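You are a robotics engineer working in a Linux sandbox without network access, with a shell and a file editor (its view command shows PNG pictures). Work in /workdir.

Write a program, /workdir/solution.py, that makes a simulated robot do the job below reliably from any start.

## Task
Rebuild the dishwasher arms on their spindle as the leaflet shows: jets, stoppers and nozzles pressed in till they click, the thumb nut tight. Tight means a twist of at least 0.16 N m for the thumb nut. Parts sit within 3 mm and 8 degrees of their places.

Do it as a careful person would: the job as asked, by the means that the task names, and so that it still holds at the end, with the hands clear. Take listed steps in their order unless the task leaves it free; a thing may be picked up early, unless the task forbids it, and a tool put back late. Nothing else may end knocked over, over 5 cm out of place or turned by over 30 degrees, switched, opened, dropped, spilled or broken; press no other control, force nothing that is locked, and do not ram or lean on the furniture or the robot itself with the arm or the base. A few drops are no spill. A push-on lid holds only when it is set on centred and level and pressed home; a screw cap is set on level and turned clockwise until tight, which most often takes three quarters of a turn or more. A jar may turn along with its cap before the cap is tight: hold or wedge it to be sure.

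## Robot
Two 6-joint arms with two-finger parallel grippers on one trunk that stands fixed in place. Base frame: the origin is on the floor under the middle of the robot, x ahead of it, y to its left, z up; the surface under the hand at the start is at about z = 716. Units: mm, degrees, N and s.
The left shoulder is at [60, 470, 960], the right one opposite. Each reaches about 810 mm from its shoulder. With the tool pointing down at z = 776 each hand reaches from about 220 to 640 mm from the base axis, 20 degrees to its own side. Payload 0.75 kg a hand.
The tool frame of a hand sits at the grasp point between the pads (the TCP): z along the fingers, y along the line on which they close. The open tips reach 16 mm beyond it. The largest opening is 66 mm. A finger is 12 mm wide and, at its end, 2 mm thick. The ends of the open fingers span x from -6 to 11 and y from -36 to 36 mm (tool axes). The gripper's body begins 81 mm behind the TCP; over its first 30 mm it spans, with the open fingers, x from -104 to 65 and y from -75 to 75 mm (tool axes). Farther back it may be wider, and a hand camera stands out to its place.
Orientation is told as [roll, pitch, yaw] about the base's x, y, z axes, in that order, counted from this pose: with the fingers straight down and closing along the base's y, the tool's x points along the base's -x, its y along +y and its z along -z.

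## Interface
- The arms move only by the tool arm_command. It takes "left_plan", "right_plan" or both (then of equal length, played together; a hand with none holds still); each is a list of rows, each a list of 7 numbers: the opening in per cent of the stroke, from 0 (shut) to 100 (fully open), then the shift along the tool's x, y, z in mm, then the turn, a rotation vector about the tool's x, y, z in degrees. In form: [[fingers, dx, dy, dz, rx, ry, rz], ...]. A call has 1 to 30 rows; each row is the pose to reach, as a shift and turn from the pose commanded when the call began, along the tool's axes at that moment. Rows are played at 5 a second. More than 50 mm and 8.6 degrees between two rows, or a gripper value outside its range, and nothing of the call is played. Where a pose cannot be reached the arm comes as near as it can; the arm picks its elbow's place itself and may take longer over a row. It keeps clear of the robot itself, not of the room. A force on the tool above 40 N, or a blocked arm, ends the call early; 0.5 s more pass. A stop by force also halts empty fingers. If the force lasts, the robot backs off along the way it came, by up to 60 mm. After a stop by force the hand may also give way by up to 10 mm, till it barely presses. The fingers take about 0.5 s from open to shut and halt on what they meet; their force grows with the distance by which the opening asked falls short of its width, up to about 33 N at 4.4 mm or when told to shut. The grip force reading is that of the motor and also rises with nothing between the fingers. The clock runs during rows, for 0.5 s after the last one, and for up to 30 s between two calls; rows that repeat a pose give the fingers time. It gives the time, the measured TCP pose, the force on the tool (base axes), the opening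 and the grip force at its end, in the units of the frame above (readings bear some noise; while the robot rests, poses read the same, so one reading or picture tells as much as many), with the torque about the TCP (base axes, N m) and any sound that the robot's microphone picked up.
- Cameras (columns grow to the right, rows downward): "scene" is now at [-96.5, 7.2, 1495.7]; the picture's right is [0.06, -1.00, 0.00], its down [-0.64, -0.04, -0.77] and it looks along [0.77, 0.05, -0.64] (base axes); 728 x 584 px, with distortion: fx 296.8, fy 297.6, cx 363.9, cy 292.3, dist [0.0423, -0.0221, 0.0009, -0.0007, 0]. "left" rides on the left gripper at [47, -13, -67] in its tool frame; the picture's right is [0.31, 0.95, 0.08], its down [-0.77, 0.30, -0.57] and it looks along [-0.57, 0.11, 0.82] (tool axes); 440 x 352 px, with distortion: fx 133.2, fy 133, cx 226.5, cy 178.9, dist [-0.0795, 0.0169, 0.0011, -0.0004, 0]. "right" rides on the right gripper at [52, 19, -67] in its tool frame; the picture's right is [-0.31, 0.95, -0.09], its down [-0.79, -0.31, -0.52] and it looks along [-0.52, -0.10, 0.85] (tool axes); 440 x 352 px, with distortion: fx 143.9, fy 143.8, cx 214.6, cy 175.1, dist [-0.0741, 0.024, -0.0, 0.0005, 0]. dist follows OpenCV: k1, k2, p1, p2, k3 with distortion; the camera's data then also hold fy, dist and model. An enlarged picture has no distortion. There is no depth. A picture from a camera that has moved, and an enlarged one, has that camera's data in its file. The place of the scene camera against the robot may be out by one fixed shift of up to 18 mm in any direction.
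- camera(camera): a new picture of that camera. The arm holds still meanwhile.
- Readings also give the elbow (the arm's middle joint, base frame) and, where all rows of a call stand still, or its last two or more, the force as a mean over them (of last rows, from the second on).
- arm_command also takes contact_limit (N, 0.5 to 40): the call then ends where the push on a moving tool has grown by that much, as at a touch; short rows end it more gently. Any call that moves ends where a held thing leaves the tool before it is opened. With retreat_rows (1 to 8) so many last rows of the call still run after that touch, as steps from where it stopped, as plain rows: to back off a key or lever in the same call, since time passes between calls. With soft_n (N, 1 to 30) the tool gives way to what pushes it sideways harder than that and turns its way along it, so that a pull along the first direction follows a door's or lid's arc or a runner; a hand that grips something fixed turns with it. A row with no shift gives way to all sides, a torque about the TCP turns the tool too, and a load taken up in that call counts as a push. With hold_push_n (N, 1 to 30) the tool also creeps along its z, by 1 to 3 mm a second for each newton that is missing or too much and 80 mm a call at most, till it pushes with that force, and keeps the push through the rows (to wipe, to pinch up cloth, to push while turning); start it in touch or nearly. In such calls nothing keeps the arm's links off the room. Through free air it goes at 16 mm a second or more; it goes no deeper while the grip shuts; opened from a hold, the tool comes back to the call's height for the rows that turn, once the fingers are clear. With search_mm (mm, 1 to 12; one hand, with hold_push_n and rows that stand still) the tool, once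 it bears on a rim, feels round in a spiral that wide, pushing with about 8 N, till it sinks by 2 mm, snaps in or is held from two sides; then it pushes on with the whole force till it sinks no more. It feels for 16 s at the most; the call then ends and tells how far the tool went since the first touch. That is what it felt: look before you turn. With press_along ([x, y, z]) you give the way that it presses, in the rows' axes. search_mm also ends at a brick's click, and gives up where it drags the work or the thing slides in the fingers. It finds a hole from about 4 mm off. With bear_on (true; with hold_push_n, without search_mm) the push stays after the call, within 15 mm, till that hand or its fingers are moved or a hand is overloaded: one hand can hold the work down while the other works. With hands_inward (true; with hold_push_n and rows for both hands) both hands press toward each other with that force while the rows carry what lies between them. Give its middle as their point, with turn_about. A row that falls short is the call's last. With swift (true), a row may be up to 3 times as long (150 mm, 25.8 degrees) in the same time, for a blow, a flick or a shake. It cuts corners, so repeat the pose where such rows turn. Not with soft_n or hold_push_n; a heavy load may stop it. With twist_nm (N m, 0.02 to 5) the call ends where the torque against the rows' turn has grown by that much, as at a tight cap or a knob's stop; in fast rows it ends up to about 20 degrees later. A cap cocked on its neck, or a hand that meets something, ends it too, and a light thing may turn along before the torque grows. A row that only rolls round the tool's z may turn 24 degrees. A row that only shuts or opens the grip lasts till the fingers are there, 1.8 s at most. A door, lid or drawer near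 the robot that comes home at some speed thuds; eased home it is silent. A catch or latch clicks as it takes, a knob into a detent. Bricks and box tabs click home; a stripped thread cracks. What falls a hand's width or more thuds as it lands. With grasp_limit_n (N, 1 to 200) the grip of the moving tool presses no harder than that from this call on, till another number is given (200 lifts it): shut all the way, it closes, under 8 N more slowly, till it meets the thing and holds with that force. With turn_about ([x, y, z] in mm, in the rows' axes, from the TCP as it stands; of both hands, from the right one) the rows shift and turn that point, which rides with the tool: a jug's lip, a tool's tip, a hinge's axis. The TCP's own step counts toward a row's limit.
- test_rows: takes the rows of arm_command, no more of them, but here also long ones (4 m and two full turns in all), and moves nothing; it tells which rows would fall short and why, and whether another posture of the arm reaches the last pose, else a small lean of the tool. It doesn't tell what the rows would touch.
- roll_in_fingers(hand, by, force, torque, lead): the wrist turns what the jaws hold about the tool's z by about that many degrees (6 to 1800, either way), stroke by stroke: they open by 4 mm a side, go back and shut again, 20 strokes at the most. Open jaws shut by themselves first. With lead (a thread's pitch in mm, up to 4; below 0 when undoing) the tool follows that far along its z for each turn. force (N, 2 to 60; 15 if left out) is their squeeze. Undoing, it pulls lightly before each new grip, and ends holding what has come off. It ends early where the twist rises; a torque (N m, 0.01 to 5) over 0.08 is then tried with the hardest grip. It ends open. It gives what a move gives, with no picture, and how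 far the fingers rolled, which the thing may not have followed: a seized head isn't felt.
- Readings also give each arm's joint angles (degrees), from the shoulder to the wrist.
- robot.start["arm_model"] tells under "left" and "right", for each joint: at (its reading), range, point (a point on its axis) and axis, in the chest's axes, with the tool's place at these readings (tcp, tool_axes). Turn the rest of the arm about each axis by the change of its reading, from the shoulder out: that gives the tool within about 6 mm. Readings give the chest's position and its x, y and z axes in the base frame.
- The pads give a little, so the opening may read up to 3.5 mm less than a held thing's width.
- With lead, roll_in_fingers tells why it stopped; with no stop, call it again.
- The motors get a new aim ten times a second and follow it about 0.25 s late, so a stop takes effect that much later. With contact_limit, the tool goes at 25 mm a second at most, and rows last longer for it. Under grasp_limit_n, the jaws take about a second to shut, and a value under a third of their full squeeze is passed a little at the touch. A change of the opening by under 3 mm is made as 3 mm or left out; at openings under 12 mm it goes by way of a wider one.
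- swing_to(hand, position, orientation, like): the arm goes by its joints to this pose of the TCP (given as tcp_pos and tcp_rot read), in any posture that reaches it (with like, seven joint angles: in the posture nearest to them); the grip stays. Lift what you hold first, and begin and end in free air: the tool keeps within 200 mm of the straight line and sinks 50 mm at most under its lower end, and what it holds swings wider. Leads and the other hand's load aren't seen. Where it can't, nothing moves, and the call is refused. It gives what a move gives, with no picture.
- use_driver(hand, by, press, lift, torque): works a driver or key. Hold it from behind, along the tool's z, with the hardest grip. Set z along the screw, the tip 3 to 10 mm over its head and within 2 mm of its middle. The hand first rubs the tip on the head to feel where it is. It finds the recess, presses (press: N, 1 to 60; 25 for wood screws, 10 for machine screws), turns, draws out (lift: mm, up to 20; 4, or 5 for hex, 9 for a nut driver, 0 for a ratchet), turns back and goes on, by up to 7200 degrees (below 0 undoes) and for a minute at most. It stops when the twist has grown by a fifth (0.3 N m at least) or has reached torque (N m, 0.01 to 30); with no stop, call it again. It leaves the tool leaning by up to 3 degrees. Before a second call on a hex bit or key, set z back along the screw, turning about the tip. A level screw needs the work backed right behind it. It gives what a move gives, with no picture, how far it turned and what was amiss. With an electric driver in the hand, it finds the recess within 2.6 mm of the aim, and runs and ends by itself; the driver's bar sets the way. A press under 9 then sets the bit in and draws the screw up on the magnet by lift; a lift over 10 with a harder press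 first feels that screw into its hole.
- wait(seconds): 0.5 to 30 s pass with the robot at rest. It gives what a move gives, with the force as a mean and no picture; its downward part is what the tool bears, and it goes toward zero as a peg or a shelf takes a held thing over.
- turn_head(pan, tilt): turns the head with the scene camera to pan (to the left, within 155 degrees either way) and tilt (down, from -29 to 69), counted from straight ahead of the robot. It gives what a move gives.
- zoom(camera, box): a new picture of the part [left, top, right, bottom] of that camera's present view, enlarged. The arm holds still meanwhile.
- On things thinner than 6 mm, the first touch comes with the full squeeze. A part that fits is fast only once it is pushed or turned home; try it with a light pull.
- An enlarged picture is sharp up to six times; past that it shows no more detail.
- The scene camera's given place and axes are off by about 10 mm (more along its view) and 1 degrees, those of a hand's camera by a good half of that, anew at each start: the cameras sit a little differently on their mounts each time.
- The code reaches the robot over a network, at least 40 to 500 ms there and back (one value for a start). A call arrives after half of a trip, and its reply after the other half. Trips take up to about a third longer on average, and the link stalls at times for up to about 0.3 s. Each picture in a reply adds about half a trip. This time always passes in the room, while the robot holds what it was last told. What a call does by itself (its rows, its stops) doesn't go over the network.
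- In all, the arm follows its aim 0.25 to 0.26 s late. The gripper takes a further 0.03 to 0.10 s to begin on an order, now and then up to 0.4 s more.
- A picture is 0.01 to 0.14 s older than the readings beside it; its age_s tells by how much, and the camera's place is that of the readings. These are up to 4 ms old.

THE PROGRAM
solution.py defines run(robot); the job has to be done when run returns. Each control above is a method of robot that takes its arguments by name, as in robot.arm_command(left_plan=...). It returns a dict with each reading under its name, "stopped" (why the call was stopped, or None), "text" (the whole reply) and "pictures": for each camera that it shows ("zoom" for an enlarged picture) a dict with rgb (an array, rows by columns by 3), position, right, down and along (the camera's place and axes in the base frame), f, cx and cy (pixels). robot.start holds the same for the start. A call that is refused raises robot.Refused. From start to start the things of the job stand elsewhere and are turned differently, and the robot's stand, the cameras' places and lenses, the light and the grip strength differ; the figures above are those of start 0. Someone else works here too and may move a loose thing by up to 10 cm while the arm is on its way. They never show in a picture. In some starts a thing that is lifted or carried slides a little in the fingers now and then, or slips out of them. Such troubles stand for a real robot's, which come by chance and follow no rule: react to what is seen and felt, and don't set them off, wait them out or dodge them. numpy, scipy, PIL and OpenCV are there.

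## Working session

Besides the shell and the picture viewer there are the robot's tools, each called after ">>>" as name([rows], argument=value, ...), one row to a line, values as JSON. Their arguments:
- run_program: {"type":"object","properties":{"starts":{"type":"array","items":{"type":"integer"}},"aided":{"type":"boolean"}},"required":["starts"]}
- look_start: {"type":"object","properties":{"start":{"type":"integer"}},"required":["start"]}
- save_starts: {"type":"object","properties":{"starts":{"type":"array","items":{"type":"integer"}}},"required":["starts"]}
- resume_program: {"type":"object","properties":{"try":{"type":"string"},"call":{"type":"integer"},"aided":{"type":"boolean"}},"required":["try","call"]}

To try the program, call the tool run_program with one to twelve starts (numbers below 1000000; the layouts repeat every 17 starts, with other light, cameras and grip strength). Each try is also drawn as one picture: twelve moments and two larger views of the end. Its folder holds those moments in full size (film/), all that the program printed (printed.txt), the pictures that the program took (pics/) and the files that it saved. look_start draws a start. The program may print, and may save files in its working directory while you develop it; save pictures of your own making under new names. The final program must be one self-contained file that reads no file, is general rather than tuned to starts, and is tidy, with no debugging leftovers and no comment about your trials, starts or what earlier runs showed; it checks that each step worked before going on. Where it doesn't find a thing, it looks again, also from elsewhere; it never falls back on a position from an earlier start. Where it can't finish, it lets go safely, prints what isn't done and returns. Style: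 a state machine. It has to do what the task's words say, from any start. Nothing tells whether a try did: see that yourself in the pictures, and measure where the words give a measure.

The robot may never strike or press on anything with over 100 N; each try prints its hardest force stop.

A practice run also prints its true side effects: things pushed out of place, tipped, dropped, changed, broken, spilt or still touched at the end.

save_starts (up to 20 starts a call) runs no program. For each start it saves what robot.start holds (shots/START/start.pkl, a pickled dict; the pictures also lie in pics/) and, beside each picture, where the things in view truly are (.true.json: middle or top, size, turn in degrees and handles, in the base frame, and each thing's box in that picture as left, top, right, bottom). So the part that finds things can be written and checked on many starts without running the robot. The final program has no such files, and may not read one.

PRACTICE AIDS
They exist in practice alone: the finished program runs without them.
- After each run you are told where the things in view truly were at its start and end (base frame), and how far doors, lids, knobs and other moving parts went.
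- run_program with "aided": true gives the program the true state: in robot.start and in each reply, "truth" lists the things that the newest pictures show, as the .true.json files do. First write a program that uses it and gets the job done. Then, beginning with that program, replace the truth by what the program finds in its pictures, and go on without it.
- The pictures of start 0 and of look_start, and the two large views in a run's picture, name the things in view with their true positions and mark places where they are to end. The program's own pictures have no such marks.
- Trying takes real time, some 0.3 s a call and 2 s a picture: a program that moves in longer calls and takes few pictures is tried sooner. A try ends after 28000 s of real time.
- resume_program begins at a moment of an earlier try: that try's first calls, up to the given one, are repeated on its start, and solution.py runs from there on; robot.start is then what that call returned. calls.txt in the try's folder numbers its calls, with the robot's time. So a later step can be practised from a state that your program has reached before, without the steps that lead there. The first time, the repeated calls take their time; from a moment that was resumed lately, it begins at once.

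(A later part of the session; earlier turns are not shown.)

```bash
cd /workdir; wc -l src/*; cat dev/build.sh; cat dev/ed.py; ls dev; ls runs 2>/dev/null | tail -20; ls
```

```text
   87 src/a_geom.py
  167 src/b_solids.py
   54 src/c_kit.py
  118 src/d_belief.py
  166 src/e_view.py
  111 src/f_chart.py
  141 src/g_bench.py
  268 src/h_hand.py
  179 src/i_plan.py
  234 src/j_moves.py
  396 src/k_job.py
 1921 total
#!/bin/bash
# build.sh [final | dev | experiment.py]
cd /workdir
if [ "$1" = final ]; then cat src/[a-y]_*.py > solution.py
elif [ "$1" = dev ]; then cat src/[a-y]_*.py dev/debug.py > solution.py
else cat src/[a-y]_*.py "$1" dev/debug.py > solution.py; fi
python3 -m py_compile solution.py && wc -l solution.py
def sub(f,a,b,n=1):
    import glob
    f=glob.glob('/workdir/src/%s_*.py'%f)[0] if len(f)==1 else f
    s=open(f).read();assert a in s,(f,a);open(f,'w').write(s.replace(a,b,n))
def cut(f,a,b,new):
    import glob
    f=glob.glob('/workdir/src/%s_*.py'%f)[0] if len(f)==1 else f
    s=open(f).read();i=s.index(a);j=s.index(b,i) if b else len(s);open(f,'w').write(s[:i]+new+s[j:])
aim.py
an1.py
an2.py
base0.py
build.sh
crop.py
data.py
debug.py
ed.py
jd.py
jd2.py
kin0.py
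lg
lib.py
mont.py
off.py
off1.py
off2.py
off3.py
off4.py
off5.py
off6.py
ortho0.py
ov
pic.py
pr.py
pre1.py
replay.py
resume.sh
rp.py
sm
snap.py
t1.py
t10.py
t11.py
t12.py
t13.py
t14.py
t15.py
t16.py
t17.py
t2.py
t3.py
t4.py
t5.py
t6.py
t7.py
t8.py
t9.py
tr.py
u.py
variant.py
x1.py
x10.py
x11.py
x12.py
x13.py
x14.py
x15.py
x16.py
x17.py
x18.py
x19.py
x2.py
x20.py
x21.py
x22.py
x3.py
x4.py
x5.py
x6.py
x7.py
x8.py
x9.py
xv.py
043_start0
043_start1
043_start13
043_start16
043_start3
043_start5
044_start3
045_start3
046_start3
047_start0
047_start1
047_start13
047_start16
047_start2
047_start3
047_start4
047_start5
047_start6
047_start8
048_start13
__pycache__
dev
pics
runs
shots
solution.py
src
start0
```

```bash
cd /workdir; cat src/a_geom.py src/b_solids.py src/c_kit.py src/d_belief.py
```

```text
import itertools
from collections import Counter, namedtuple
from contextlib import suppress
from enum import Enum

import cv2
import numpy as np
from scipy import ndimage
from scipy.spatial import ConvexHull
from scipy.spatial.transform import Rotation

# ---------------------------------------------------------------- geometry

DEG = np.pi / 180
AHEAD, LEFT, UP = np.eye(3)
FINGERS_DOWN = np.diag([-1.0, 1.0, -1.0])


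def turn(vector):
    """Rotation matrix of a rotation vector."""
    return cv2.Rodrigues(np.asarray(vector, float))[0]


def turn_vector(matrix):
    return Rotation.from_matrix(matrix).as_rotvec()


def frame(origin=(0, 0, 0), axes=None):
    pose = np.eye(4)
    pose[:3, 3] = origin
    if axes is not None:
        pose[:3, :3] = axes
    return pose


def flat(x, y, z=0.0, yaw=0.0):
    """Pose of an upright thing."""
    return frame((x, y, z), turn(UP * yaw))


def inverse(pose):
    return frame(-pose[:3, :3].T @ pose[:3, 3], pose[:3, :3].T)


def apply(pose, points):
    return np.asarray(points, float) @ pose[:3, :3].T + pose[:3, 3]


def nudged(pose, step):
    """The pose shifted by step[:3] and turned by step[3:] about its own origin."""
    return frame(pose[:3, 3] + step[:3], turn(step[3:]) @ pose[:3, :3])


def shifted(pose, shift):
    return frame(pose[:3, 3] + shift, pose[:3, :3])


def gap(pose, other):
    """The step that nudges other onto pose."""
    return np.r_[pose[:3, 3] - other[:3, 3], turn_vector(pose[:3, :3] @ other[:3, :3].T)]


def heading(vector):
    return np.arctan2(vector[1], vector[0])


def yaw_of(pose):
    return heading(pose[:3, 0])


def lean_of(pose):
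    """How far the fingers of a tool point from straight down."""
    return np.arccos(np.clip(-pose[2, 2], -1, 1))


def wrapped(angle, period=2 * np.pi):
    return (angle + period / 2) % period - period / 2


def length(vector):
    return float(np.linalg.norm(vector))


def unit(vectors):
    return vectors / np.maximum(np.linalg.norm(vectors, axis=-1, keepdims=True), 1e-9)


# ---------------------------------------------------------------- solids and their outlines

# For each paint, the mix of red, green, blue and warmth that is higher inside an outline than outside.
BRIGHT, BLACK, BLUE, RED, YELLOW, NAVY, BRASS = range(7)
PAINT_MIX = np.array([[.5, 0, .5, 0], [.2, -1.3, -.1, 0], [-.8, 0, .6, 0], [.6, -.8, 0, 0], [.8, 0, -.8, 0],
                      [-.3, -1, 1, 0], [0, 0, 0, 1]], np.float32)


def ring(radius, spacing):
    """Outward and tangent directions round a level circle."""
    count = int(np.clip(2 * np.pi * radius / spacing, 12, 72))
    angles = (np.arange(count) + .5) * 2 * np.pi / count
    outward = np.c_[np.cos(angles), np.sin(angles), np.zeros(count)]
    return outward, np.cross(UP, outward)


def slab_span(start, rays, low, high):
    """Where rays enter and leave the range low..high of one coordinate."""
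    rays = np.where(np.abs(rays) < 1e-9, 1e-9, rays)
    first, second = (low - start) / rays, (high - start) / rays
    return np.minimum(first, second), np.maximum(first, second)


class Solid:
    """A convex piece of a thing, in the thing's frame."""
    paint, bevels, corners = BLACK, (0.0, 0.0), None

    def outline(self, eye, spacing):
        """The edges to look for from the eye: runs of points, tangents and outward directions."""
        return []

    def hides(self, eye, rays, grow):
        """Where rays from the eye enter and leave the solid, grown by so much."""
        return np.ones(len(rays)), np.zeros(len(rays))


class Block(Solid):
    """A centred box, seen by the rim of its top."""

    def __init__(self, paint, long, wide, bottom, top):
        self.paint = paint
        self.low, self.high = np.array([-long / 2, -wide / 2, bottom]), np.array([long / 2, wide / 2, top])
        self.corners = np.array(list(itertools.product(*zip(self.low, self.high))))

    def outline(self, eye, spacing):
        parts = []
        for axis, side in itertools.product((0, 1), (-1, 1)):
            along, outward = np.eye(3)[axis], side * np.eye(3)[1 - axis]
            half = self.high[axis] - 1.5
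            steps = np.linspace(-half, half, int(np.clip(2 * half / spacing, 3, 130)))
            points = outward * self.high[1 - axis] + UP * self.high[2] + steps[:, None] * along
            parts.append((points, np.tile(along, (len(steps), 1)), np.tile(outward, (len(steps), 1))))
        return parts

    def hides(self, eye, rays, grow):
        spans = [slab_span(eye[i], rays[:, i], self.low[i] - grow, self.high[i] + grow) for i in range(3)]
        return np.max([s[0] for s in spans], 0), np.min([s[1] for s in spans], 0)


class Slab(Block):
    """A painted box, seen by its silhouette."""

    def outline(self, eye, spacing):
        return [(points - UP * (self.high - self.low) * ((eye - points[0]) @ outward[0] > 0), tangents, outward)
                for points, tangents, outward in super().outline(eye, spacing)]


class Post(Solid):
    """An upright cylinder that only hides what is behind it."""

    def __init__(self, paint, diameter, bottom, top, x=0.0, y=0.0):
        self.paint, self.radius, self.bottom, self.top = paint, diameter / 2, bottom, top
        self.centre = np.array([x, y, 0.0])
        self.corners = np.vstack([self.centre + ring(self.radius, 5)[0] * self.radius + UP * z for z in (bottom, top)])

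    def hides(self, eye, rays, grow):
        offset = (eye - self.centre)[:2]
        a = (rays[:, :2] ** 2).sum(1) + 1e-9
        b = rays[:, :2] @ offset
        square = b * b - a * (offset @ offset - (self.radius + grow) ** 2)
        root = np.where(square > 0, np.sqrt(np.abs(square)), -1.0)
        enter, leave = slab_span(eye[2], rays[:, 2], self.bottom - grow, self.top + grow)
        return np.maximum(enter, (-b - root) / a), np.minimum(leave, (-b + root) / a)


class Disc(Post):
    """A cylinder with mirroring sides, seen by the rim of its top."""

    def outline(self, eye, spacing):
        outward, tangents = ring(self.radius, spacing)
        return [(self.centre + outward * self.radius + UP * self.top, tangents, outward)]


class Drum(Post):
    """A painted cylinder with bevelled ends, seen by its silhouette."""

    def __init__(self, paint, diameter, bottom, top, bevels=(0.0, 0.0)):
        super().__init__(paint, diameter, bottom, top)
        self.bevels = bevels

    def outline(self, eye, spacing):
        outward, tangents = ring(self.radius, spacing)
        (lower, upper), r = self.bevels, self.radius
        corners = [(r - lower, self.bottom), (r, self.bottom + lower), (r, self.top - upper), (r - upper, self.top)]
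        faces = [(0, -1), (1, -1), (1, 0), (1, 1), (0, 1)]
        parts = []
        for (radius, z), before, after in zip(corners, faces, faces[1:]):
            points = outward * radius + UP * z
            normals = [outward * side + UP * rise for side, rise in (before, after)]
            facing = [((eye - points) * normal).sum(1) > 0 for normal in normals]
            edge = facing[0] != facing[1]
            parts.append((points[edge], tangents[edge], unit(normals[0] + normals[1])[edge]))
        away = length(eye[:2])
        if away > 1.5 * r:
            low, high = self.bottom + lower, self.top - upper
            count = int(np.clip((high - low) * away / length(eye) / spacing, 1, 12))
            heights = low + (np.arange(count) + .5) / count * (high - low)
            for side in (-1, 1):
                normal = turn(UP * (heading(eye) + side * np.arccos(r / away)))[:, 0]
                parts.append((normal * r + heights[:, None] * UP, np.tile(UP, (count, 1)), np.tile(normal, (count, 1))))
        return parts


class Hole(Solid):
    """The mouth of a bore in a top face."""

    def __init__(self, paint, diameter, z, x=0.0):
        self.paint, self.radius, self.centre = paint, diameter / 2, np.array([x, 0.0, z])

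    def outline(self, eye, spacing):
        if eye[2] <= self.centre[2]:
            return []
        outward, tangents = ring(self.radius, spacing)
        return [(self.centre + outward * self.radius, tangents, -outward)]



class Hull(Solid):
    """The hull of rectangles, each given as its z, its span in x and its span in y."""

    def __init__(self, sections, side=1):
        self.side = side
        self.corners = np.array([(x, side * y, z) for z, xs, ys in sections for x in xs for y in ys], float)
        self.planes = ConvexHull(self.corners).equations

    def hides(self, eye, rays, grow):
        speed = rays @ self.planes[:, :3].T + 1e-9
        cross = (grow - self.planes @ np.r_[eye, 1]) / speed
        return np.where(speed < 0, cross, -np.inf).max(1), np.where(speed > 0, cross, np.inf).min(1)


class Blade(Hull):
    """The tapered end of a finger, seen by three of its edges."""

    def outline(self, eye, spacing):
        edges = [((7.46, 1.87, 16), (.202, .44, -1), (1, 1, 0), 2, 30)]
        if self.side * eye[1] < -6:
            edges += [((-2.46, -.07, 16), (-.354, .098, -1), (-1, 0, 0), 2, 40),
                      ((2.5, -.07, 16), (.5, 0, 0), (0, 0, 1), -7, 7)]
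        mirror = np.array([1, self.side, 1])
        parts = []
        for origin, along, outward, first, last in edges:
            points = origin + np.arange(first, last + .1, 2)[:, None] * along
            parts.append(tuple(np.broadcast_to(v, points.shape) * mirror for v in (points, along, outward)))
        return parts


# ---------------------------------------------------------------- the kit and the gripper (mm)

class Kind:
    """A sort of thing. Its origin is the middle of its foot; it is gripped between the heights grip, where it is width across."""

    def __init__(self, name, solids, width=0.0, grip=(0, 0), weight=0.0):
        self.name, self.solids, self.width, self.grip, self.weight = name, solids, width, grip, weight
        self.paint = solids[0].paint
        self.bodies = [solid for solid in solids if solid.corners is not None]
        self.corners = np.vstack([solid.corners for solid in self.bodies])
        self.height = self.corners[:, 2].max()


STEM = 10


def plug(name, paint, head, stem, *bore):
    return Kind(name, [Drum(paint, head, STEM, 22, (0, 1.5)), Post(BRIGHT, stem, 0, STEM), *bore], head, (STEM + 2, 22))


def mirrored(*places):
    return [side * place for place in places for side in (-1, 1)]


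JET_HOLES, STOPPER_HOLES, NOZZLE_HOLES = mirrored(55, 95, 135), mirrored(174), mirrored(75, 140)
RACK_SEATS = [(x, y, 16 - STEM) for x in (-45, 0, 45) for y in mirrored(22)]

SPINDLE = Kind('spindle', [Slab(NAVY, 109.5, 69.5, .3, 7.7), Disc(BRIGHT, 39.2, 7.6, 35), Post(BRIGHT, 13, 35, 105),
                           Disc(BRIGHT, 5.8, 35, 112.6)]
               + [Disc(BRIGHT, 8.9, 7.6, 12.4, x, y) for x in mirrored(43) for y in mirrored(24)])
WASH_ARM = Kind('wash arm', [Block(BRIGHT, 379.7, 33.7, 0, 20), Disc(BRIGHT, 47.1, 0, 25.8), Hole(BRIGHT, 13.5, 25.8)]
                + [Hole(BRIGHT, 11.85, 20, x) for x in JET_HOLES] + [Hole(BRIGHT, 17.5, 20, x) for x in STOPPER_HOLES],
                48, (0, 26), weight=4.5)
RINSE_ARM = Kind('rinse arm', [Block(BRIGHT, 309.7, 19.7, 0, 16), Disc(BRIGHT, 35.4, 0, 19.9), Hole(BRIGHT, 13.4, 19.9)]
                 + [Hole(BRIGHT, 9.15, 16, x) for x in NOZZLE_HOLES], 36, (0, 20), weight=2)
RACK = Kind('rack', [Block(BRIGHT, 126, 80, 0, 16)], 28, (9, 16), weight=1.5)    # gripped between the stoppers' holes
JET = plug('jet', BLUE, 18, 10, Hole(BRIGHT, 7, 22))
STOPPER = plug('stopper', BLACK, 23, 16)
NOZZLE = plug('nozzle', RED, 15, 8, Hole(BRIGHT, 4.2, 22))
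WASHER = Kind('thrust washer', [Drum(YELLOW, 34, 0, 6, (.6, .6)), Hole(YELLOW, 13.3, 6)], 34, (0, 6))
BUSH = Kind('spacer bush', [Drum(BLACK, 24, 0, 16, (.5, .5)), Hole(BRIGHT, 13.3, 16)], 24, (2, 16))
NUT = Kind('thumb nut', [Drum(BRASS, 31.1, .6, 15.3, (.3, 1))], 31, (4, 16))
ARMS = WASH_ARM, RINSE_ARM

BLADE = [(16.5, (-3, 8), (-.3, 2.3)), (-30, (-19, 17), (4, 22.5)), (-56, (-28, 15), (6.5, 30))]
KNUCKLE = [(-27, (0, 17), (4, 20)), (-35, (0, 22), (4.5, 21)), (-45, (0, 23), (5.5, 24)), (-58, (-20, 20), (7, 30))]
CARRIAGE = [(-50, (-26, 27), (6, 30)), (-76, (-21, 21), (7, 30))]
RAIL = [(-76, (-21, 21), (-77, 77)), (-98, (-38, 32), (-77, 77)), (-112, (-38, 32), (-77, 77))]
HAND_CAMERA = [(-67, (42, 62), (-30, 30)), (-82, (20, 70), (-30, 30)), (-96, (20, 62), (-30, 30))]
BRACKET = [(-93, (-104, -92), (-25, 25)), (-118, (-114, -40), (-25, 25)), (-140, (-80, -40), (-25, 25))]
DECK = np.array([(x, y, 845) for x in (0, 185) for y in mirrored(700)])    # the top that the arms stand on, in the base frame
FINGERS = {side: Kind('finger', [Blade(BLADE, side), Hull(KNUCKLE, side)]) for side in (-1, 1)}


# ---------------------------------------------------------------- what is believed

MM_AND_DEGREES = np.array([1, 1, 1, DEG, DEG, DEG])


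def spread(level=0.0, height=0.0, tilt=0.0, yaw=0.0):
    """Standard deviations of a pose, in mm and degrees."""
    return np.array([level, level, height, tilt, tilt, yaw], float)


class Belief:
    """Mean and covariance of all that is uncertain: the robot's errors and the places of things."""

    def __init__(self):
        self.mean, self.cov = np.zeros(0), np.zeros((0, 0))

    def add(self, deviations):
        span = slice(len(self.mean), len(self.mean) + len(deviations))
        self.mean, self.cov = np.pad(self.mean, (0, len(deviations))), np.pad(self.cov, (0, len(deviations)))
        self.loosen(span, deviations)
        return span

    def loosen(self, span, deviations, keep=1.0):
        self.mean[span] *= keep
        self.cov[span] *= keep
        self.cov[:, span] *= keep
        self.cov[span, span] += np.diag(np.square(deviations))

    def root(self):
        """A matrix that turns unit noise into noise with this covariance."""
        values, vectors = np.linalg.eigh(self.cov)
        return vectors[:, values > 1e-9] * np.sqrt(values[values > 1e-9])


def twists(origins, axes):
    """Columns of speed at the bench's origin and of turn, for a degree about each axis."""
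    return np.c_[np.cross(origins, axes), axes].T * DEG


class Link:
    """A frame that rides on a parent (None is the bench top), at an uncertain offset."""

    def __init__(self, belief, parent=None, local=frame(), deviations=spread()):
        self.belief, self.parent, self.local = belief, parent, local
        self.span = belief.add(deviations)

    def put(self, parent, local, deviations):
        self.parent, self.local = parent, local
        self.belief.loosen(self.span, deviations, keep=0)

    def hang_on(self, parent):
        """Lets the frame ride on another parent, from where it is now."""
        pose, motion = self.pose(), self.motion()
        self.parent, self.local = parent, inverse(parent.pose()) @ pose if parent else pose
        self.belief.mean[self.span] = 0
        riding, change = self.motion(), np.eye(len(self.belief.mean))
        change[self.span] += np.linalg.solve(riding[:, self.span], motion - riding)
        self.belief.cov = change @ self.belief.cov @ change.T

    def level(self, deviations):
        """Takes the frame to lie level again: on the bench top, or at the height where it was put on its parent."""
        offset = self.offset()
        self.put(self.parent, flat(*offset[:2, 3], self.local[2, 3] if self.parent else 0, yaw_of(offset)), deviations)

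    def rides_on(self, link):
        return self is link or bool(self.parent) and self.parent.rides_on(link)

    def loosen(self, deviations):
        self.belief.loosen(self.span, deviations)

    def step(self):
        return self.belief.mean[self.span] * MM_AND_DEGREES

    def offset(self):
        return nudged(self.local, self.step())

    def pose(self):
        return self.parent.pose() @ self.offset() if self.parent else self.offset()

    def motion(self):
        """The frame's twist for a unit change in each entry of the belief."""
        if self.parent:
            motion, axes = self.parent.motion(), self.parent.pose()[:3, :3]
        else:
            motion, axes = np.zeros((6, len(self.belief.mean))), np.eye(3)
        motion[:, self.span] = np.c_[np.r_[axes, np.zeros((3, 3))], twists(self.pose()[:3, 3], axes.T)]
        return motion


class Thing(Link):
    def __init__(self, belief, kind, parent=None):
        super().__init__(belief, parent)
        self.kind, self.found = kind, False

    def forget(self):
        self.hang_on(None)
        self.found = False

    def in_hand(self):
        return bool(self.parent) and not isinstance(self.parent, Thing)

    def credit(self):
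        """What the fingers feel need not show as well as what has to be found."""
        return .2 * (self.in_hand() and self.kind.width > 0)

    def unsettle(self, much=1.0):
        """Allows for the thing to have moved in the ways that its support leaves open."""
        if not self.parent:
            self.loosen(much * spread(1, 0, 0, .6))
        elif self.in_hand():
            self.loosen(much * spread(.3, .3, .8, .8))
        elif self.parent.kind is SPINDLE:
            self.loosen(much * spread(.05, .05, .1, .6))
        else:
            self.loosen(much * spread(.05, .2, .4))
            self.parent.unsettle(much)
```

```bash
cd /workdir; cat src/e_view.py src/f_chart.py src/g_bench.py
```

```text
# ---------------------------------------------------------------- fitting outlines to pictures

MATCH = .55         # the share of an outline that must lie on edges
FEWEST_POINTS = 10  # with less of an outline in sight, a picture tells nothing of the thing

Outline = namedtuple('Outline', 'pixels normals paints owners flow')


def camera_pose(picture):
    axes = np.c_[picture['right'], picture['down'], picture['along']]
    return frame(picture['position'], Rotation.from_matrix(axes).as_matrix())


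def with_warmth(colours, floor, scale):
    """The colours with a fourth channel that tells red from blue whatever the shading."""
    red, blue = colours[..., 0], colours[..., 2]
    return np.dstack([colours, scale * (red - blue) / (red + blue + floor)])


def slopes(rgb, blur):
    """For each pixel and paint, the direction in which the paint fades: of unit length on a clear edge."""
    smooth = with_warmth(cv2.GaussianBlur(rgb, (0, 0), blur), 30, 120)
    across, down = (cv2.Sobel(smooth, -1, 1 - axis, axis, scale=-1 / 8) @ PAINT_MIX.T for axis in (0, 1))
    size = np.sqrt(across ** 2 + down ** 2 + 6)
    return across / size, down / size


def balanced(rgb):
    """The picture without its cast toward red or blue."""
    pixels = rgb[::4, ::4].reshape(-1, 3) + 1.0
    red, _, blue = pixels[pixels[:, 1] >= np.median(pixels[:, 1])].T
    return (rgb * np.median(red / blue) ** np.array([-.5, 0, .5])).astype(np.float32)


class View:
    """An undistorted picture, with the link of the camera that took it and the things that may show in it."""

    def __init__(self, picture, camera, things):
        self.rgb, self.camera, self.things, self.belief = balanced(picture['rgb']), camera, things, camera.belief
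        self.focal, self.centre = picture['f'], np.array([picture['cx'], picture['cy']])
        self.size = np.array(self.rgb.shape[1::-1])
        self.light = cv2.GaussianBlur((self.rgb / 255) ** 2.2, (0, 0), .8)
        self.slopes = slopes(self.rgb, 2)

    def project(self, points):
        """Pixels of points, and how far inside the picture they are."""
        seen = apply(inverse(self.camera.pose()), points)
        pixels = seen[..., :2] / np.maximum(seen[..., 2:], 1e-3) * self.focal + self.centre
        return pixels, np.minimum(pixels, self.size - 1 - pixels).min(-1)

    def in_sight(self, points, owners, things):
        eye = self.camera.pose()[:3, 3]
        clear = np.ones(len(points), bool)
        for index, thing in enumerate(things + [other for other in self.things if other.found and other not in things]):
            back = inverse(thing.pose())
            start = apply(back, eye)
            rays = apply(back, points) - start
            for solid in thing.kind.bodies:
                enter, leave = solid.hides(start, rays, .7)
                behind = (enter < leave) & (leave > 0) & (enter < 1)
                if isinstance(solid, Hull):
                    clear &= ~behind | (owners == index)
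                elif behind.any():
                    core_enter, core_leave = solid.hides(start, rays, -.3 - max(solid.bevels))
                    clear &= ~(behind & ((leave < 1) | (core_enter < np.minimum(core_leave, 1))))
        return clear

    def outline(self, things):
        """Where the belief puts the things' edges, and how they move in the picture as the belief changes."""
        camera = self.camera.pose()
        rows = [np.zeros((0, 11))]
        for index, thing in enumerate(things):
            pose = thing.pose()
            eye = apply(inverse(pose), camera[:3, 3])
            for solid in thing.kind.solids:
                for points, tangents, outward in solid.outline(eye, min(length(eye) / self.focal * (4 if thing.kind.paint == BRIGHT else 2.5), 3)):
                    rows.append(np.c_[apply(pose, points), tangents @ pose[:3, :3].T, outward @ pose[:3, :3].T,
                                      np.tile((solid.paint, index), (len(points), 1))])
        rows = np.vstack(rows)
        rows = rows[(self.project(rows[:, :3])[1] > 3) & ((rows[:, :3] - camera[:3, 3]) @ camera[:3, 2] < 1.3 * self.focal)]
        rows = rows[self.in_sight(rows[:, :3], rows[:, 10], things)]
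        points = rows[:, :3]
        seen = apply(inverse(camera), points)
        gain = (camera[:3, :2].T - (seen[:, :2] / seen[:, 2:])[..., None] * camera[:3, 2]) * self.focal / seen[:, 2:, None]
        normals = unit(np.einsum('nij,nj->ni', gain, rows[:, 3:6]))[:, ::-1] * (1, -1)
        normals *= np.sign(np.einsum('ni,nij,nj->n', normals, gain, rows[:, 6:9]))[:, None]
        paints, owners = rows[:, 9:].T.astype(int)
        levers = np.concatenate([gain, np.cross(points[:, None], gain)], 2)
        flow = np.zeros((len(points), 2, len(self.belief.mean)))
        own_motion = self.camera.motion()
        for index in np.unique(owners):
            flow[owners == index] = levers[owners == index] @ (things[index].motion() - own_motion)
        return Outline(self.project(points)[0], normals, paints, owners, flow)

    def rough_match(self, outline, root):
        """The likeliest draw from the belief that lays the outline near edges."""
        pixels, normals, paints, _, flow = (values[::len(outline.pixels) // 300 + 1] for values in outline)
        shifts, sizes, modes = np.linalg.svd(flow.reshape(2 * len(pixels), -1) @ root, full_matrices=False)
        wide = sizes * np.abs(shifts).max(0) > 1.5
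        if not wide.any():
            return np.zeros(root.shape[1])
        dice = np.random.default_rng(0)
        best = np.zeros((1, wide.sum()))
        for scatter in (1.3, .5, .2, .07):
            draws = np.resize(best, (1200, wide.sum()))
            draws[len(best):] += scatter * dice.standard_normal(draws[len(best):].shape)
            moved = pixels + ((draws * sizes[wide]) @ shifts[:, wide].T).reshape(len(draws), -1, 2)
            x, y = np.clip(moved + .5, 0, self.size - 1).astype(int).T
            fit = sum(slope[y, x, paints[:, None]] * normal[:, None] for slope, normal in zip(self.slopes, normals.T))
            best = draws[np.argsort(.5 * (draws ** 2).sum(1) - (np.maximum(fit, 0) ** 3).sum(0))[:12]]
        return best[0] @ modes[wide]

    def nearest_edges(self, outline, reach):
        """How far outward of each point an edge of its paint lies, in pixels, and how clear it is, from 0 to 1."""
        steps = np.arange(-reach - 1, reach + 1.01, .5)
        places = (outline.pixels[:, None] + steps[:, None] * outline.normals[:, None]).astype(np.float32)
        light = cv2.remap(self.light, places, None, cv2.INTER_CUBIC, borderMode=cv2.BORDER_REPLICATE)
        exposure = 116 / (np.abs(light).mean((1, 2))[:, None] + .003) ** .55
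        paint = np.einsum('nsc,nc->ns', with_warmth(light, .012, 60 / exposure), PAINT_MIX[outline.paints]) * exposure
        fall = paint[:, :-2] - paint[:, 2:]
        before, here, after = fall[:, :-2], fall[:, 1:-1], fall[:, 2:]
        peaks = np.where((here >= before) & (here > after) & (here > 3), here, 0)
        best = np.arange(len(peaks)), (peaks * np.exp(-(steps[2:-2] / reach) ** 2)).argmax(1)
        fine = .25 * (before[best] - after[best]) / np.minimum(before[best] - 2 * here[best] + after[best], -1e-6)
        return steps[2:-2][best[1]] + np.clip(fine, -.5, .5), np.minimum(peaks[best] / 6, 1)

    def match(self, things):
        """Fits the things' outlines. Gives each one's score and the belief that follows from those that match."""
        prior, root = self.belief.mean, self.belief.root()
        outline = self.outline(things)
        if len(outline.pixels) < FEWEST_POINTS:
            return {}, prior, self.belief.cov
        draw = self.rough_match(outline, root)
        for reach in (6, 3, 2):
            self.belief.mean = prior + root @ draw
            outline = self.outline(things)
            self.belief.mean = prior
            if len(outline.pixels) < FEWEST_POINTS:
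                return {}, prior, self.belief.cov
            offsets, clearness = self.nearest_edges(outline, reach)
            gain = np.einsum('ni,nij->nj', outline.normals, outline.flow) @ root
            wanted = offsets + gain @ draw
            counts = np.bincount(outline.owners, minlength=len(things))
            trust = clearness * 4 / (1 + counts[outline.owners] / 80)
            for scale in np.geomspace(reach / 2, .5, 4):
                weights = trust / (1 + ((wanted - gain @ draw) / scale) ** 2)
                draw = np.linalg.solve(gain.T * weights @ gain + np.eye(len(draw)), gain.T * weights @ wanted)
        hits = np.bincount(outline.owners, clearness * (np.abs(wanted - gain @ draw) < 1.2), len(things))
        shares = hits / np.maximum(counts, FEWEST_POINTS) + [thing.credit() for thing in things]
        weights *= shares[outline.owners] >= MATCH
        doubt = np.linalg.inv(gain.T * weights @ gain + np.eye(len(draw)))
        scores = {thing: share for thing, share, count in zip(things, shares, counts) if count >= FEWEST_POINTS}
        return scores, prior + root @ doubt @ (gain.T * weights @ wanted), root @ doubt @ root.T

    def absorb(self, things):
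        """Updates the belief from the things that match; gives the score of each thing in sight."""
        scores = {}
        while things:
            latest, self.belief.mean, self.belief.cov = self.match(things)
            scores.update(latest)
            things = [thing for thing, score in latest.items() if score < MATCH]
            if len(things) == len(latest):
                break
        return scores


# ---------------------------------------------------------------- the bench from above

CHART_LOW, CHART_HIGH, CELL = np.array([140, -680]), np.array([860, 460]), 2
CHART = np.dstack(np.meshgrid(*map(np.arange, CHART_LOW, CHART_HIGH, (CELL, CELL)), 0.0))


def cells(points):
    """Index into a chart for each point."""
    spots = np.clip((points[..., :2] - CHART_LOW) / CELL + .5, 0, np.array(CHART.shape[1::-1]) - 1).astype(int)
    return spots[..., 1], spots[..., 0]


def patch(points):
    """The cells of a chart that lie within the hull of the points."""
    corners = cv2.convexHull(((points[:, :2] - CHART_LOW) / CELL * 16).astype(np.int32))
    return cv2.fillConvexPoly(np.zeros(CHART.shape[:2], np.uint8), corners, 1, shift=4) > 0


def widened(chart, margin):
    size = 2 * round(margin / CELL) + 1
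    return cv2.dilate(chart.astype(np.float32), cv2.getStructuringElement(cv2.MORPH_ELLIPSE, (size, size)))


class Chart:
    """The scene camera's views, laid onto a level plane at some height over the bench top."""

    def __init__(self, views, level=16):
        self.eye, self.level = views[0].camera.pose()[:3, 3], level
        self.rgb, inside = np.zeros(CHART.shape, np.float32), np.zeros(CHART.shape[:2])
        for view in views:
            pixels, depth = view.project(CHART + UP * self.level)
            picture = cv2.remap(cv2.blur(view.rgb, (3, 3)), pixels.astype(np.float32), None, cv2.INTER_LINEAR)
            self.rgb[depth > inside] = picture[depth > inside]
            inside = np.maximum(inside, depth)
        deck = apply(views[0].camera.parent.pose(), DECK + 12 * AHEAD)
        self.seen = (inside > 0) & ~patch(self.along_sight(deck, level))
        tint = self.tint()
        red, green, blue = tint.transpose(2, 0, 1)
        self.covered = self.seen & ((np.abs(tint.mean(2) + .1) > .5) | (np.ptp(tint, axis=2) > .28))
        golden = (green - blue > .5) & (red - green > .15)
        self.painted = {BLUE: (blue - red > .7) & (blue - green > .45), RED: (red - green > 1.2) & (red - blue > 1),
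                        YELLOW: golden, BRASS: golden, BLACK: (green < -.7) & (np.abs(red - blue - .25) < .7)}

    def tint(self):
        """The logarithm of each cell's colour over that of the bare bench."""
        light = np.log((self.rgb / 255) ** 2.2 + .004)
        light -= np.median(light[self.seen], 0)
        x, y = ((CHART[..., :2] - CHART_LOW) / (CHART_HIGH - CHART_LOW) * 2 - 1).transpose(2, 0, 1)
        terms = np.dstack([x ** i * y ** j for i in range(5) for j in range(5 - i)])
        tint = light
        for limit in (.5, .35, .25, .2, .2):
            bare = self.seen & (np.abs(tint).max(2) < limit)
            known = terms[bare]
            tint = light - terms @ np.linalg.solve(known.T @ known + 40 * np.eye(15), known.T @ light[bare])
        return tint

    def along_sight(self, points, z):
        """Where the lines of sight through the points have the height z."""
        return self.eye + (points - self.eye) * (z - self.eye[2]) / (points[..., 2:] - self.eye[2])

    def shadow(self, things):
        """The cells in which the things show."""
        shadow = np.zeros(CHART.shape[:2], bool)
        for thing in things:
            for solid in thing.kind.bodies:
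                shadow |= patch(self.along_sight(apply(thing.pose(), solid.corners), self.level))
        return shadow

    def clutter(self, things):
        """The heights of all else on the bench: small things are taken to be low, large ones to slope up like a leaflet."""
        other = self.covered & (widened(self.shadow(things), 8) == 0)
        other = ndimage.binary_fill_holes(ndimage.binary_opening(other, iterations=2))
        labels = ndimage.label(other)[0]
        large = other & (np.bincount(labels.ravel())[labels] * CELL ** 2 > 3000)
        columns = np.arange(large.shape[1])
        behind_foot = columns - np.maximum.accumulate(np.where(large, 0, columns), axis=1)
        return np.where(large, np.minimum(10 + 1.8 * CELL * behind_foot, 280), 22 * other)

    def blobs(self, paint, skip):
        """The middles of the spots of this paint that are of a small part's size."""
        spots = (self.painted[paint] & self.seen & ~skip).astype(np.uint8)
        for operation in (cv2.MORPH_CLOSE, cv2.MORPH_OPEN):
            spots = cv2.morphologyEx(spots, operation, np.ones((3, 3)))
        _, _, stats, middles = cv2.connectedComponentsWithStats(spots)
        return [np.r_[CHART_LOW + middle * CELL, self.level] for (_, _, wide, high, area), middle in zip(stats, middles)
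                if area * CELL ** 2 > 70 and max(wide, high) * CELL < 70]

    def likely_poses(self, kind, skip, count=3):
        """The poses at which the rim and the holes of a large thing lie best on edges."""
        top = kind.solids[0].high[2]
        runs = [run for solid in kind.solids if solid.paint == kind.paint for run in solid.outline(UP * 1000, 3)]
        points, outward = (np.vstack([run[column] for run in runs]) for column in (0, 2))
        half = int(np.linalg.norm(points[:, :2], axis=1).max() / CELL) + 2
        edges = [np.ascontiguousarray(slope[..., kind.paint]) for slope in slopes(self.rgb, 1)]
        scores, yaws = np.zeros((2,) + CHART.shape[:2])
        for yaw in np.linspace(-np.pi, 0, half, endpoint=False):
            x, y, _ = np.round(points @ turn(UP * yaw).T / CELL).astype(int).T + half
            kernels = np.zeros((2, 2 * half + 1, 2 * half + 1), np.float32)
            kernels[:, y, x] = turn(UP * yaw)[:2] @ outward.T
            score = sum(cv2.filter2D(edge, -1, kernel, borderType=cv2.BORDER_CONSTANT) for edge, kernel in zip(edges, kernels))
            yaws[score > scores] = yaw
            scores = np.maximum(scores, score)
        scores[skip] = 0
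        poses = []
        for _ in range(count):
            best = np.unravel_index(scores.argmax(), scores.shape)
            poses.append(flat(*self.along_sight(CHART[best] + UP * self.level, top)[:2], yaw=yaws[best]))
            scores[np.linalg.norm(CHART - CHART[best], axis=2) < 20] = 0
        return poses


# ---------------------------------------------------------------- where things are

BENCH_HEIGHT = 720
TILES = list(itertools.product((350, 650), (-470, -110, 250)))
TILE_CORNERS = np.array([(x, y, 0) for x in (-160, 160) for y in (-190, 190)])


class Trouble(Exception):
    """A step didn't work out."""


class Halted(Trouble):
    """An arm stopped on force, which its own friction can bring about."""


class Lost(Trouble):
    """A thing doesn't show where it is believed to be."""


class Bench:
    """Keeps track of the things on the bench."""

    def __init__(self, robot):
        self.robot, self.belief = robot, Belief()
        self.base = Link(self.belief, None, frame(-UP * BENCH_HEIGHT), spread(25, 10, .2, 1.5))
        self.camera = Link(self.belief, self.base, frame(), spread(14, 14, 1.2, 1.2))
        self.things, self.hands, self.fingers = [], [], []
        self.spindle, self.wash_arm, self.rinse_arm = map(self.add, (SPINDLE, WASH_ARM, RINSE_ARM))
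        self.large = [self.spindle, self.add(RACK), self.add(RACK), self.wash_arm, self.rinse_arm]
        self.small = [self.add(kind) for kind in [WASHER, BUSH, NUT, NUT] + [JET] * 6 + [STOPPER] * 2 + [NOZZLE] * 4]
        self.scene = None
        self.clutter = np.zeros(CHART.shape[:2])

    def add(self, kind):
        self.things.append(Thing(self.belief, kind))
        return self.things[-1]

    def known(self):
        return [thing for thing in self.things if thing.found]

    def riders(self, thing):
        """The thing and all that is on it."""
        return [thing] + [other for other in self.known() if other is not thing and other.rides_on(thing)]

    def all_of(self, kind):
        return [thing for thing in self.known() if thing.kind is kind]

    def aim_head(self, pan=-12, tilt=52):
        self.robot.turn_head(pan=pan, tilt=tilt)
        self.scene = self.robot.camera(camera='scene')['pictures']['scene']
        self.camera.local = camera_pose(self.scene)
        self.camera.loosen(spread(2, 2, .2, .2))

    def view_of(self, points):
        """An enlarged picture from the scene camera that takes in the points."""
        seen = apply(inverse(self.camera.pose()), points)
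        pixels = seen[:, :2] / seen[:, 2:] * self.scene['f'] + (self.scene['cx'], self.scene['cy'])
        size = np.array(self.scene['rgb'].shape[1::-1])
        half = size / 2 * np.clip((np.ptp(pixels, axis=0) / size).max(), 1 / 6, .9)
        middle = np.clip((pixels.min(0) + pixels.max(0)) / 2, half + 1, size - half - 1)
        reply = self.robot.zoom(camera='scene', box=np.r_[middle - half, middle + half].tolist())
        return View(reply['pictures']['zoom'], self.camera, self.things + self.fingers)

    def survey(self):
        """Checks the known things with the scene camera, and looks for the others."""
        views = [self.view_of(TILE_CORNERS + (x, y, 0)) for x, y in TILES]
        self.verify(views)
        for thing in self.large:
            if not thing.found:
                self.find_large(thing, views)
        self.find_small(Chart(views), views)
        self.sort_brass()
        self.clutter = Chart(views, 0).clutter(self.known())

    def verify(self, views):
        """Forgets the loose things that no longer show at their places."""
        loose = [thing for thing in self.known() if not thing.rides_on(self.spindle)]
        for thing in loose:
            if not thing.parent:
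                thing.loosen(spread(2, 0, 0, 1.5))
        scores = [view.absorb(self.known()) for view in views]
        for thing in loose:
            thing.found = max(seen.get(thing, 0) for seen in scores) >= MATCH and (thing.parent or thing).found

    def choose(self, options, views, least):
        """Puts a thing at the best of the options (thing, parent, pose, deviations), if that one matches."""
        def score(thing, *place):
            thing.put(*place)
            view = max(views, key=lambda view: view.project(thing.pose()[:3, 3])[1])
            return np.mean(list(view.match(self.riders(thing))[0].values()) or 0)

        scores = [score(*option) for option in options]
        if max(scores, default=0) < least:
            return None
        thing, *place = options[np.argmax(scores)]
        thing.put(*place)
        thing.found = True
        for view in sorted(views, key=lambda view: -view.project(thing.pose()[:3, 3])[1]):
            view.absorb(self.riders(thing))
        return thing

    def sort_brass(self):
        """Tells the thumb nut from a cap like it: the nut stands on a narrower foot, and so casts a dark seam on the bench."""
        def seam(thing):
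            middle = thing.pose()[:3, 3]
            view = self.view_of(middle + NUT.corners)
            toward = heading(self.camera.pose()[:3, 3] - middle)
            rim = [middle + turn(UP * (toward + angle))[:, 0] * NUT.width / 2 for angle in np.linspace(-.8, .8, 25)]
            pixels = view.project(rim + np.linspace(8, -6, 40)[:, None, None] * UP)[0]
            red = cv2.blur(cv2.remap(view.light[..., 0], pixels.astype(np.float32), None, cv2.INTER_LINEAR), (5, 2))
            log('RES seam', middle[:2].round(), round(np.median(red.min(0) / np.minimum(red[:6].mean(0), red[-6:].mean(0))), 2))
            return np.median(red.min(0) / np.minimum(red[:6].mean(0), red[-6:].mean(0)))

        if len(self.all_of(NUT)) > 1:
            cap = max(self.all_of(NUT), key=seam)
            self.things.remove(cap)
            self.small.remove(cap)

    def find_large(self, thing, views):
        chart = Chart(views)
        taken = chart.shadow(other for other in self.large[1:] if other.found)
        self.choose([(thing, None, pose, spread(15, 0, 0, 2)) for pose in chart.likely_poses(thing.kind, taken)], views, MATCH)

    def find_small(self, chart, views):
        def missing(paint):
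            return {thing.kind: thing for thing in self.small if not thing.found and thing.kind.paint == paint}.values()

        def blobs(paint):
            known = chart.shadow(thing for thing in self.small if thing.found)
            return chart.blobs(paint, widened(known, 4) + self.clutter > 0)

        for kind in (JET, STOPPER, NOZZLE):
            for blob in blobs(kind.paint):
                self.choose([(thing, rack, frame(seat), spread(.7, .2, 1)) for thing in missing(kind.paint)
                             if thing.kind is kind for rack in self.all_of(RACK) for seat in RACK_SEATS
                             if length((apply(rack.pose(), seat) - chart.along_sight(blob, 22))[:2]) < 8], views, MATCH)
        for kind in (WASHER, BUSH, NUT, NUT):
            self.choose([(thing, None, flat(*chart.along_sight(blob, kind.height / 2)[:2]), spread(5))
                         for thing in missing(kind.paint) if thing.kind is kind for blob in blobs(kind.paint)], views, MATCH)
```

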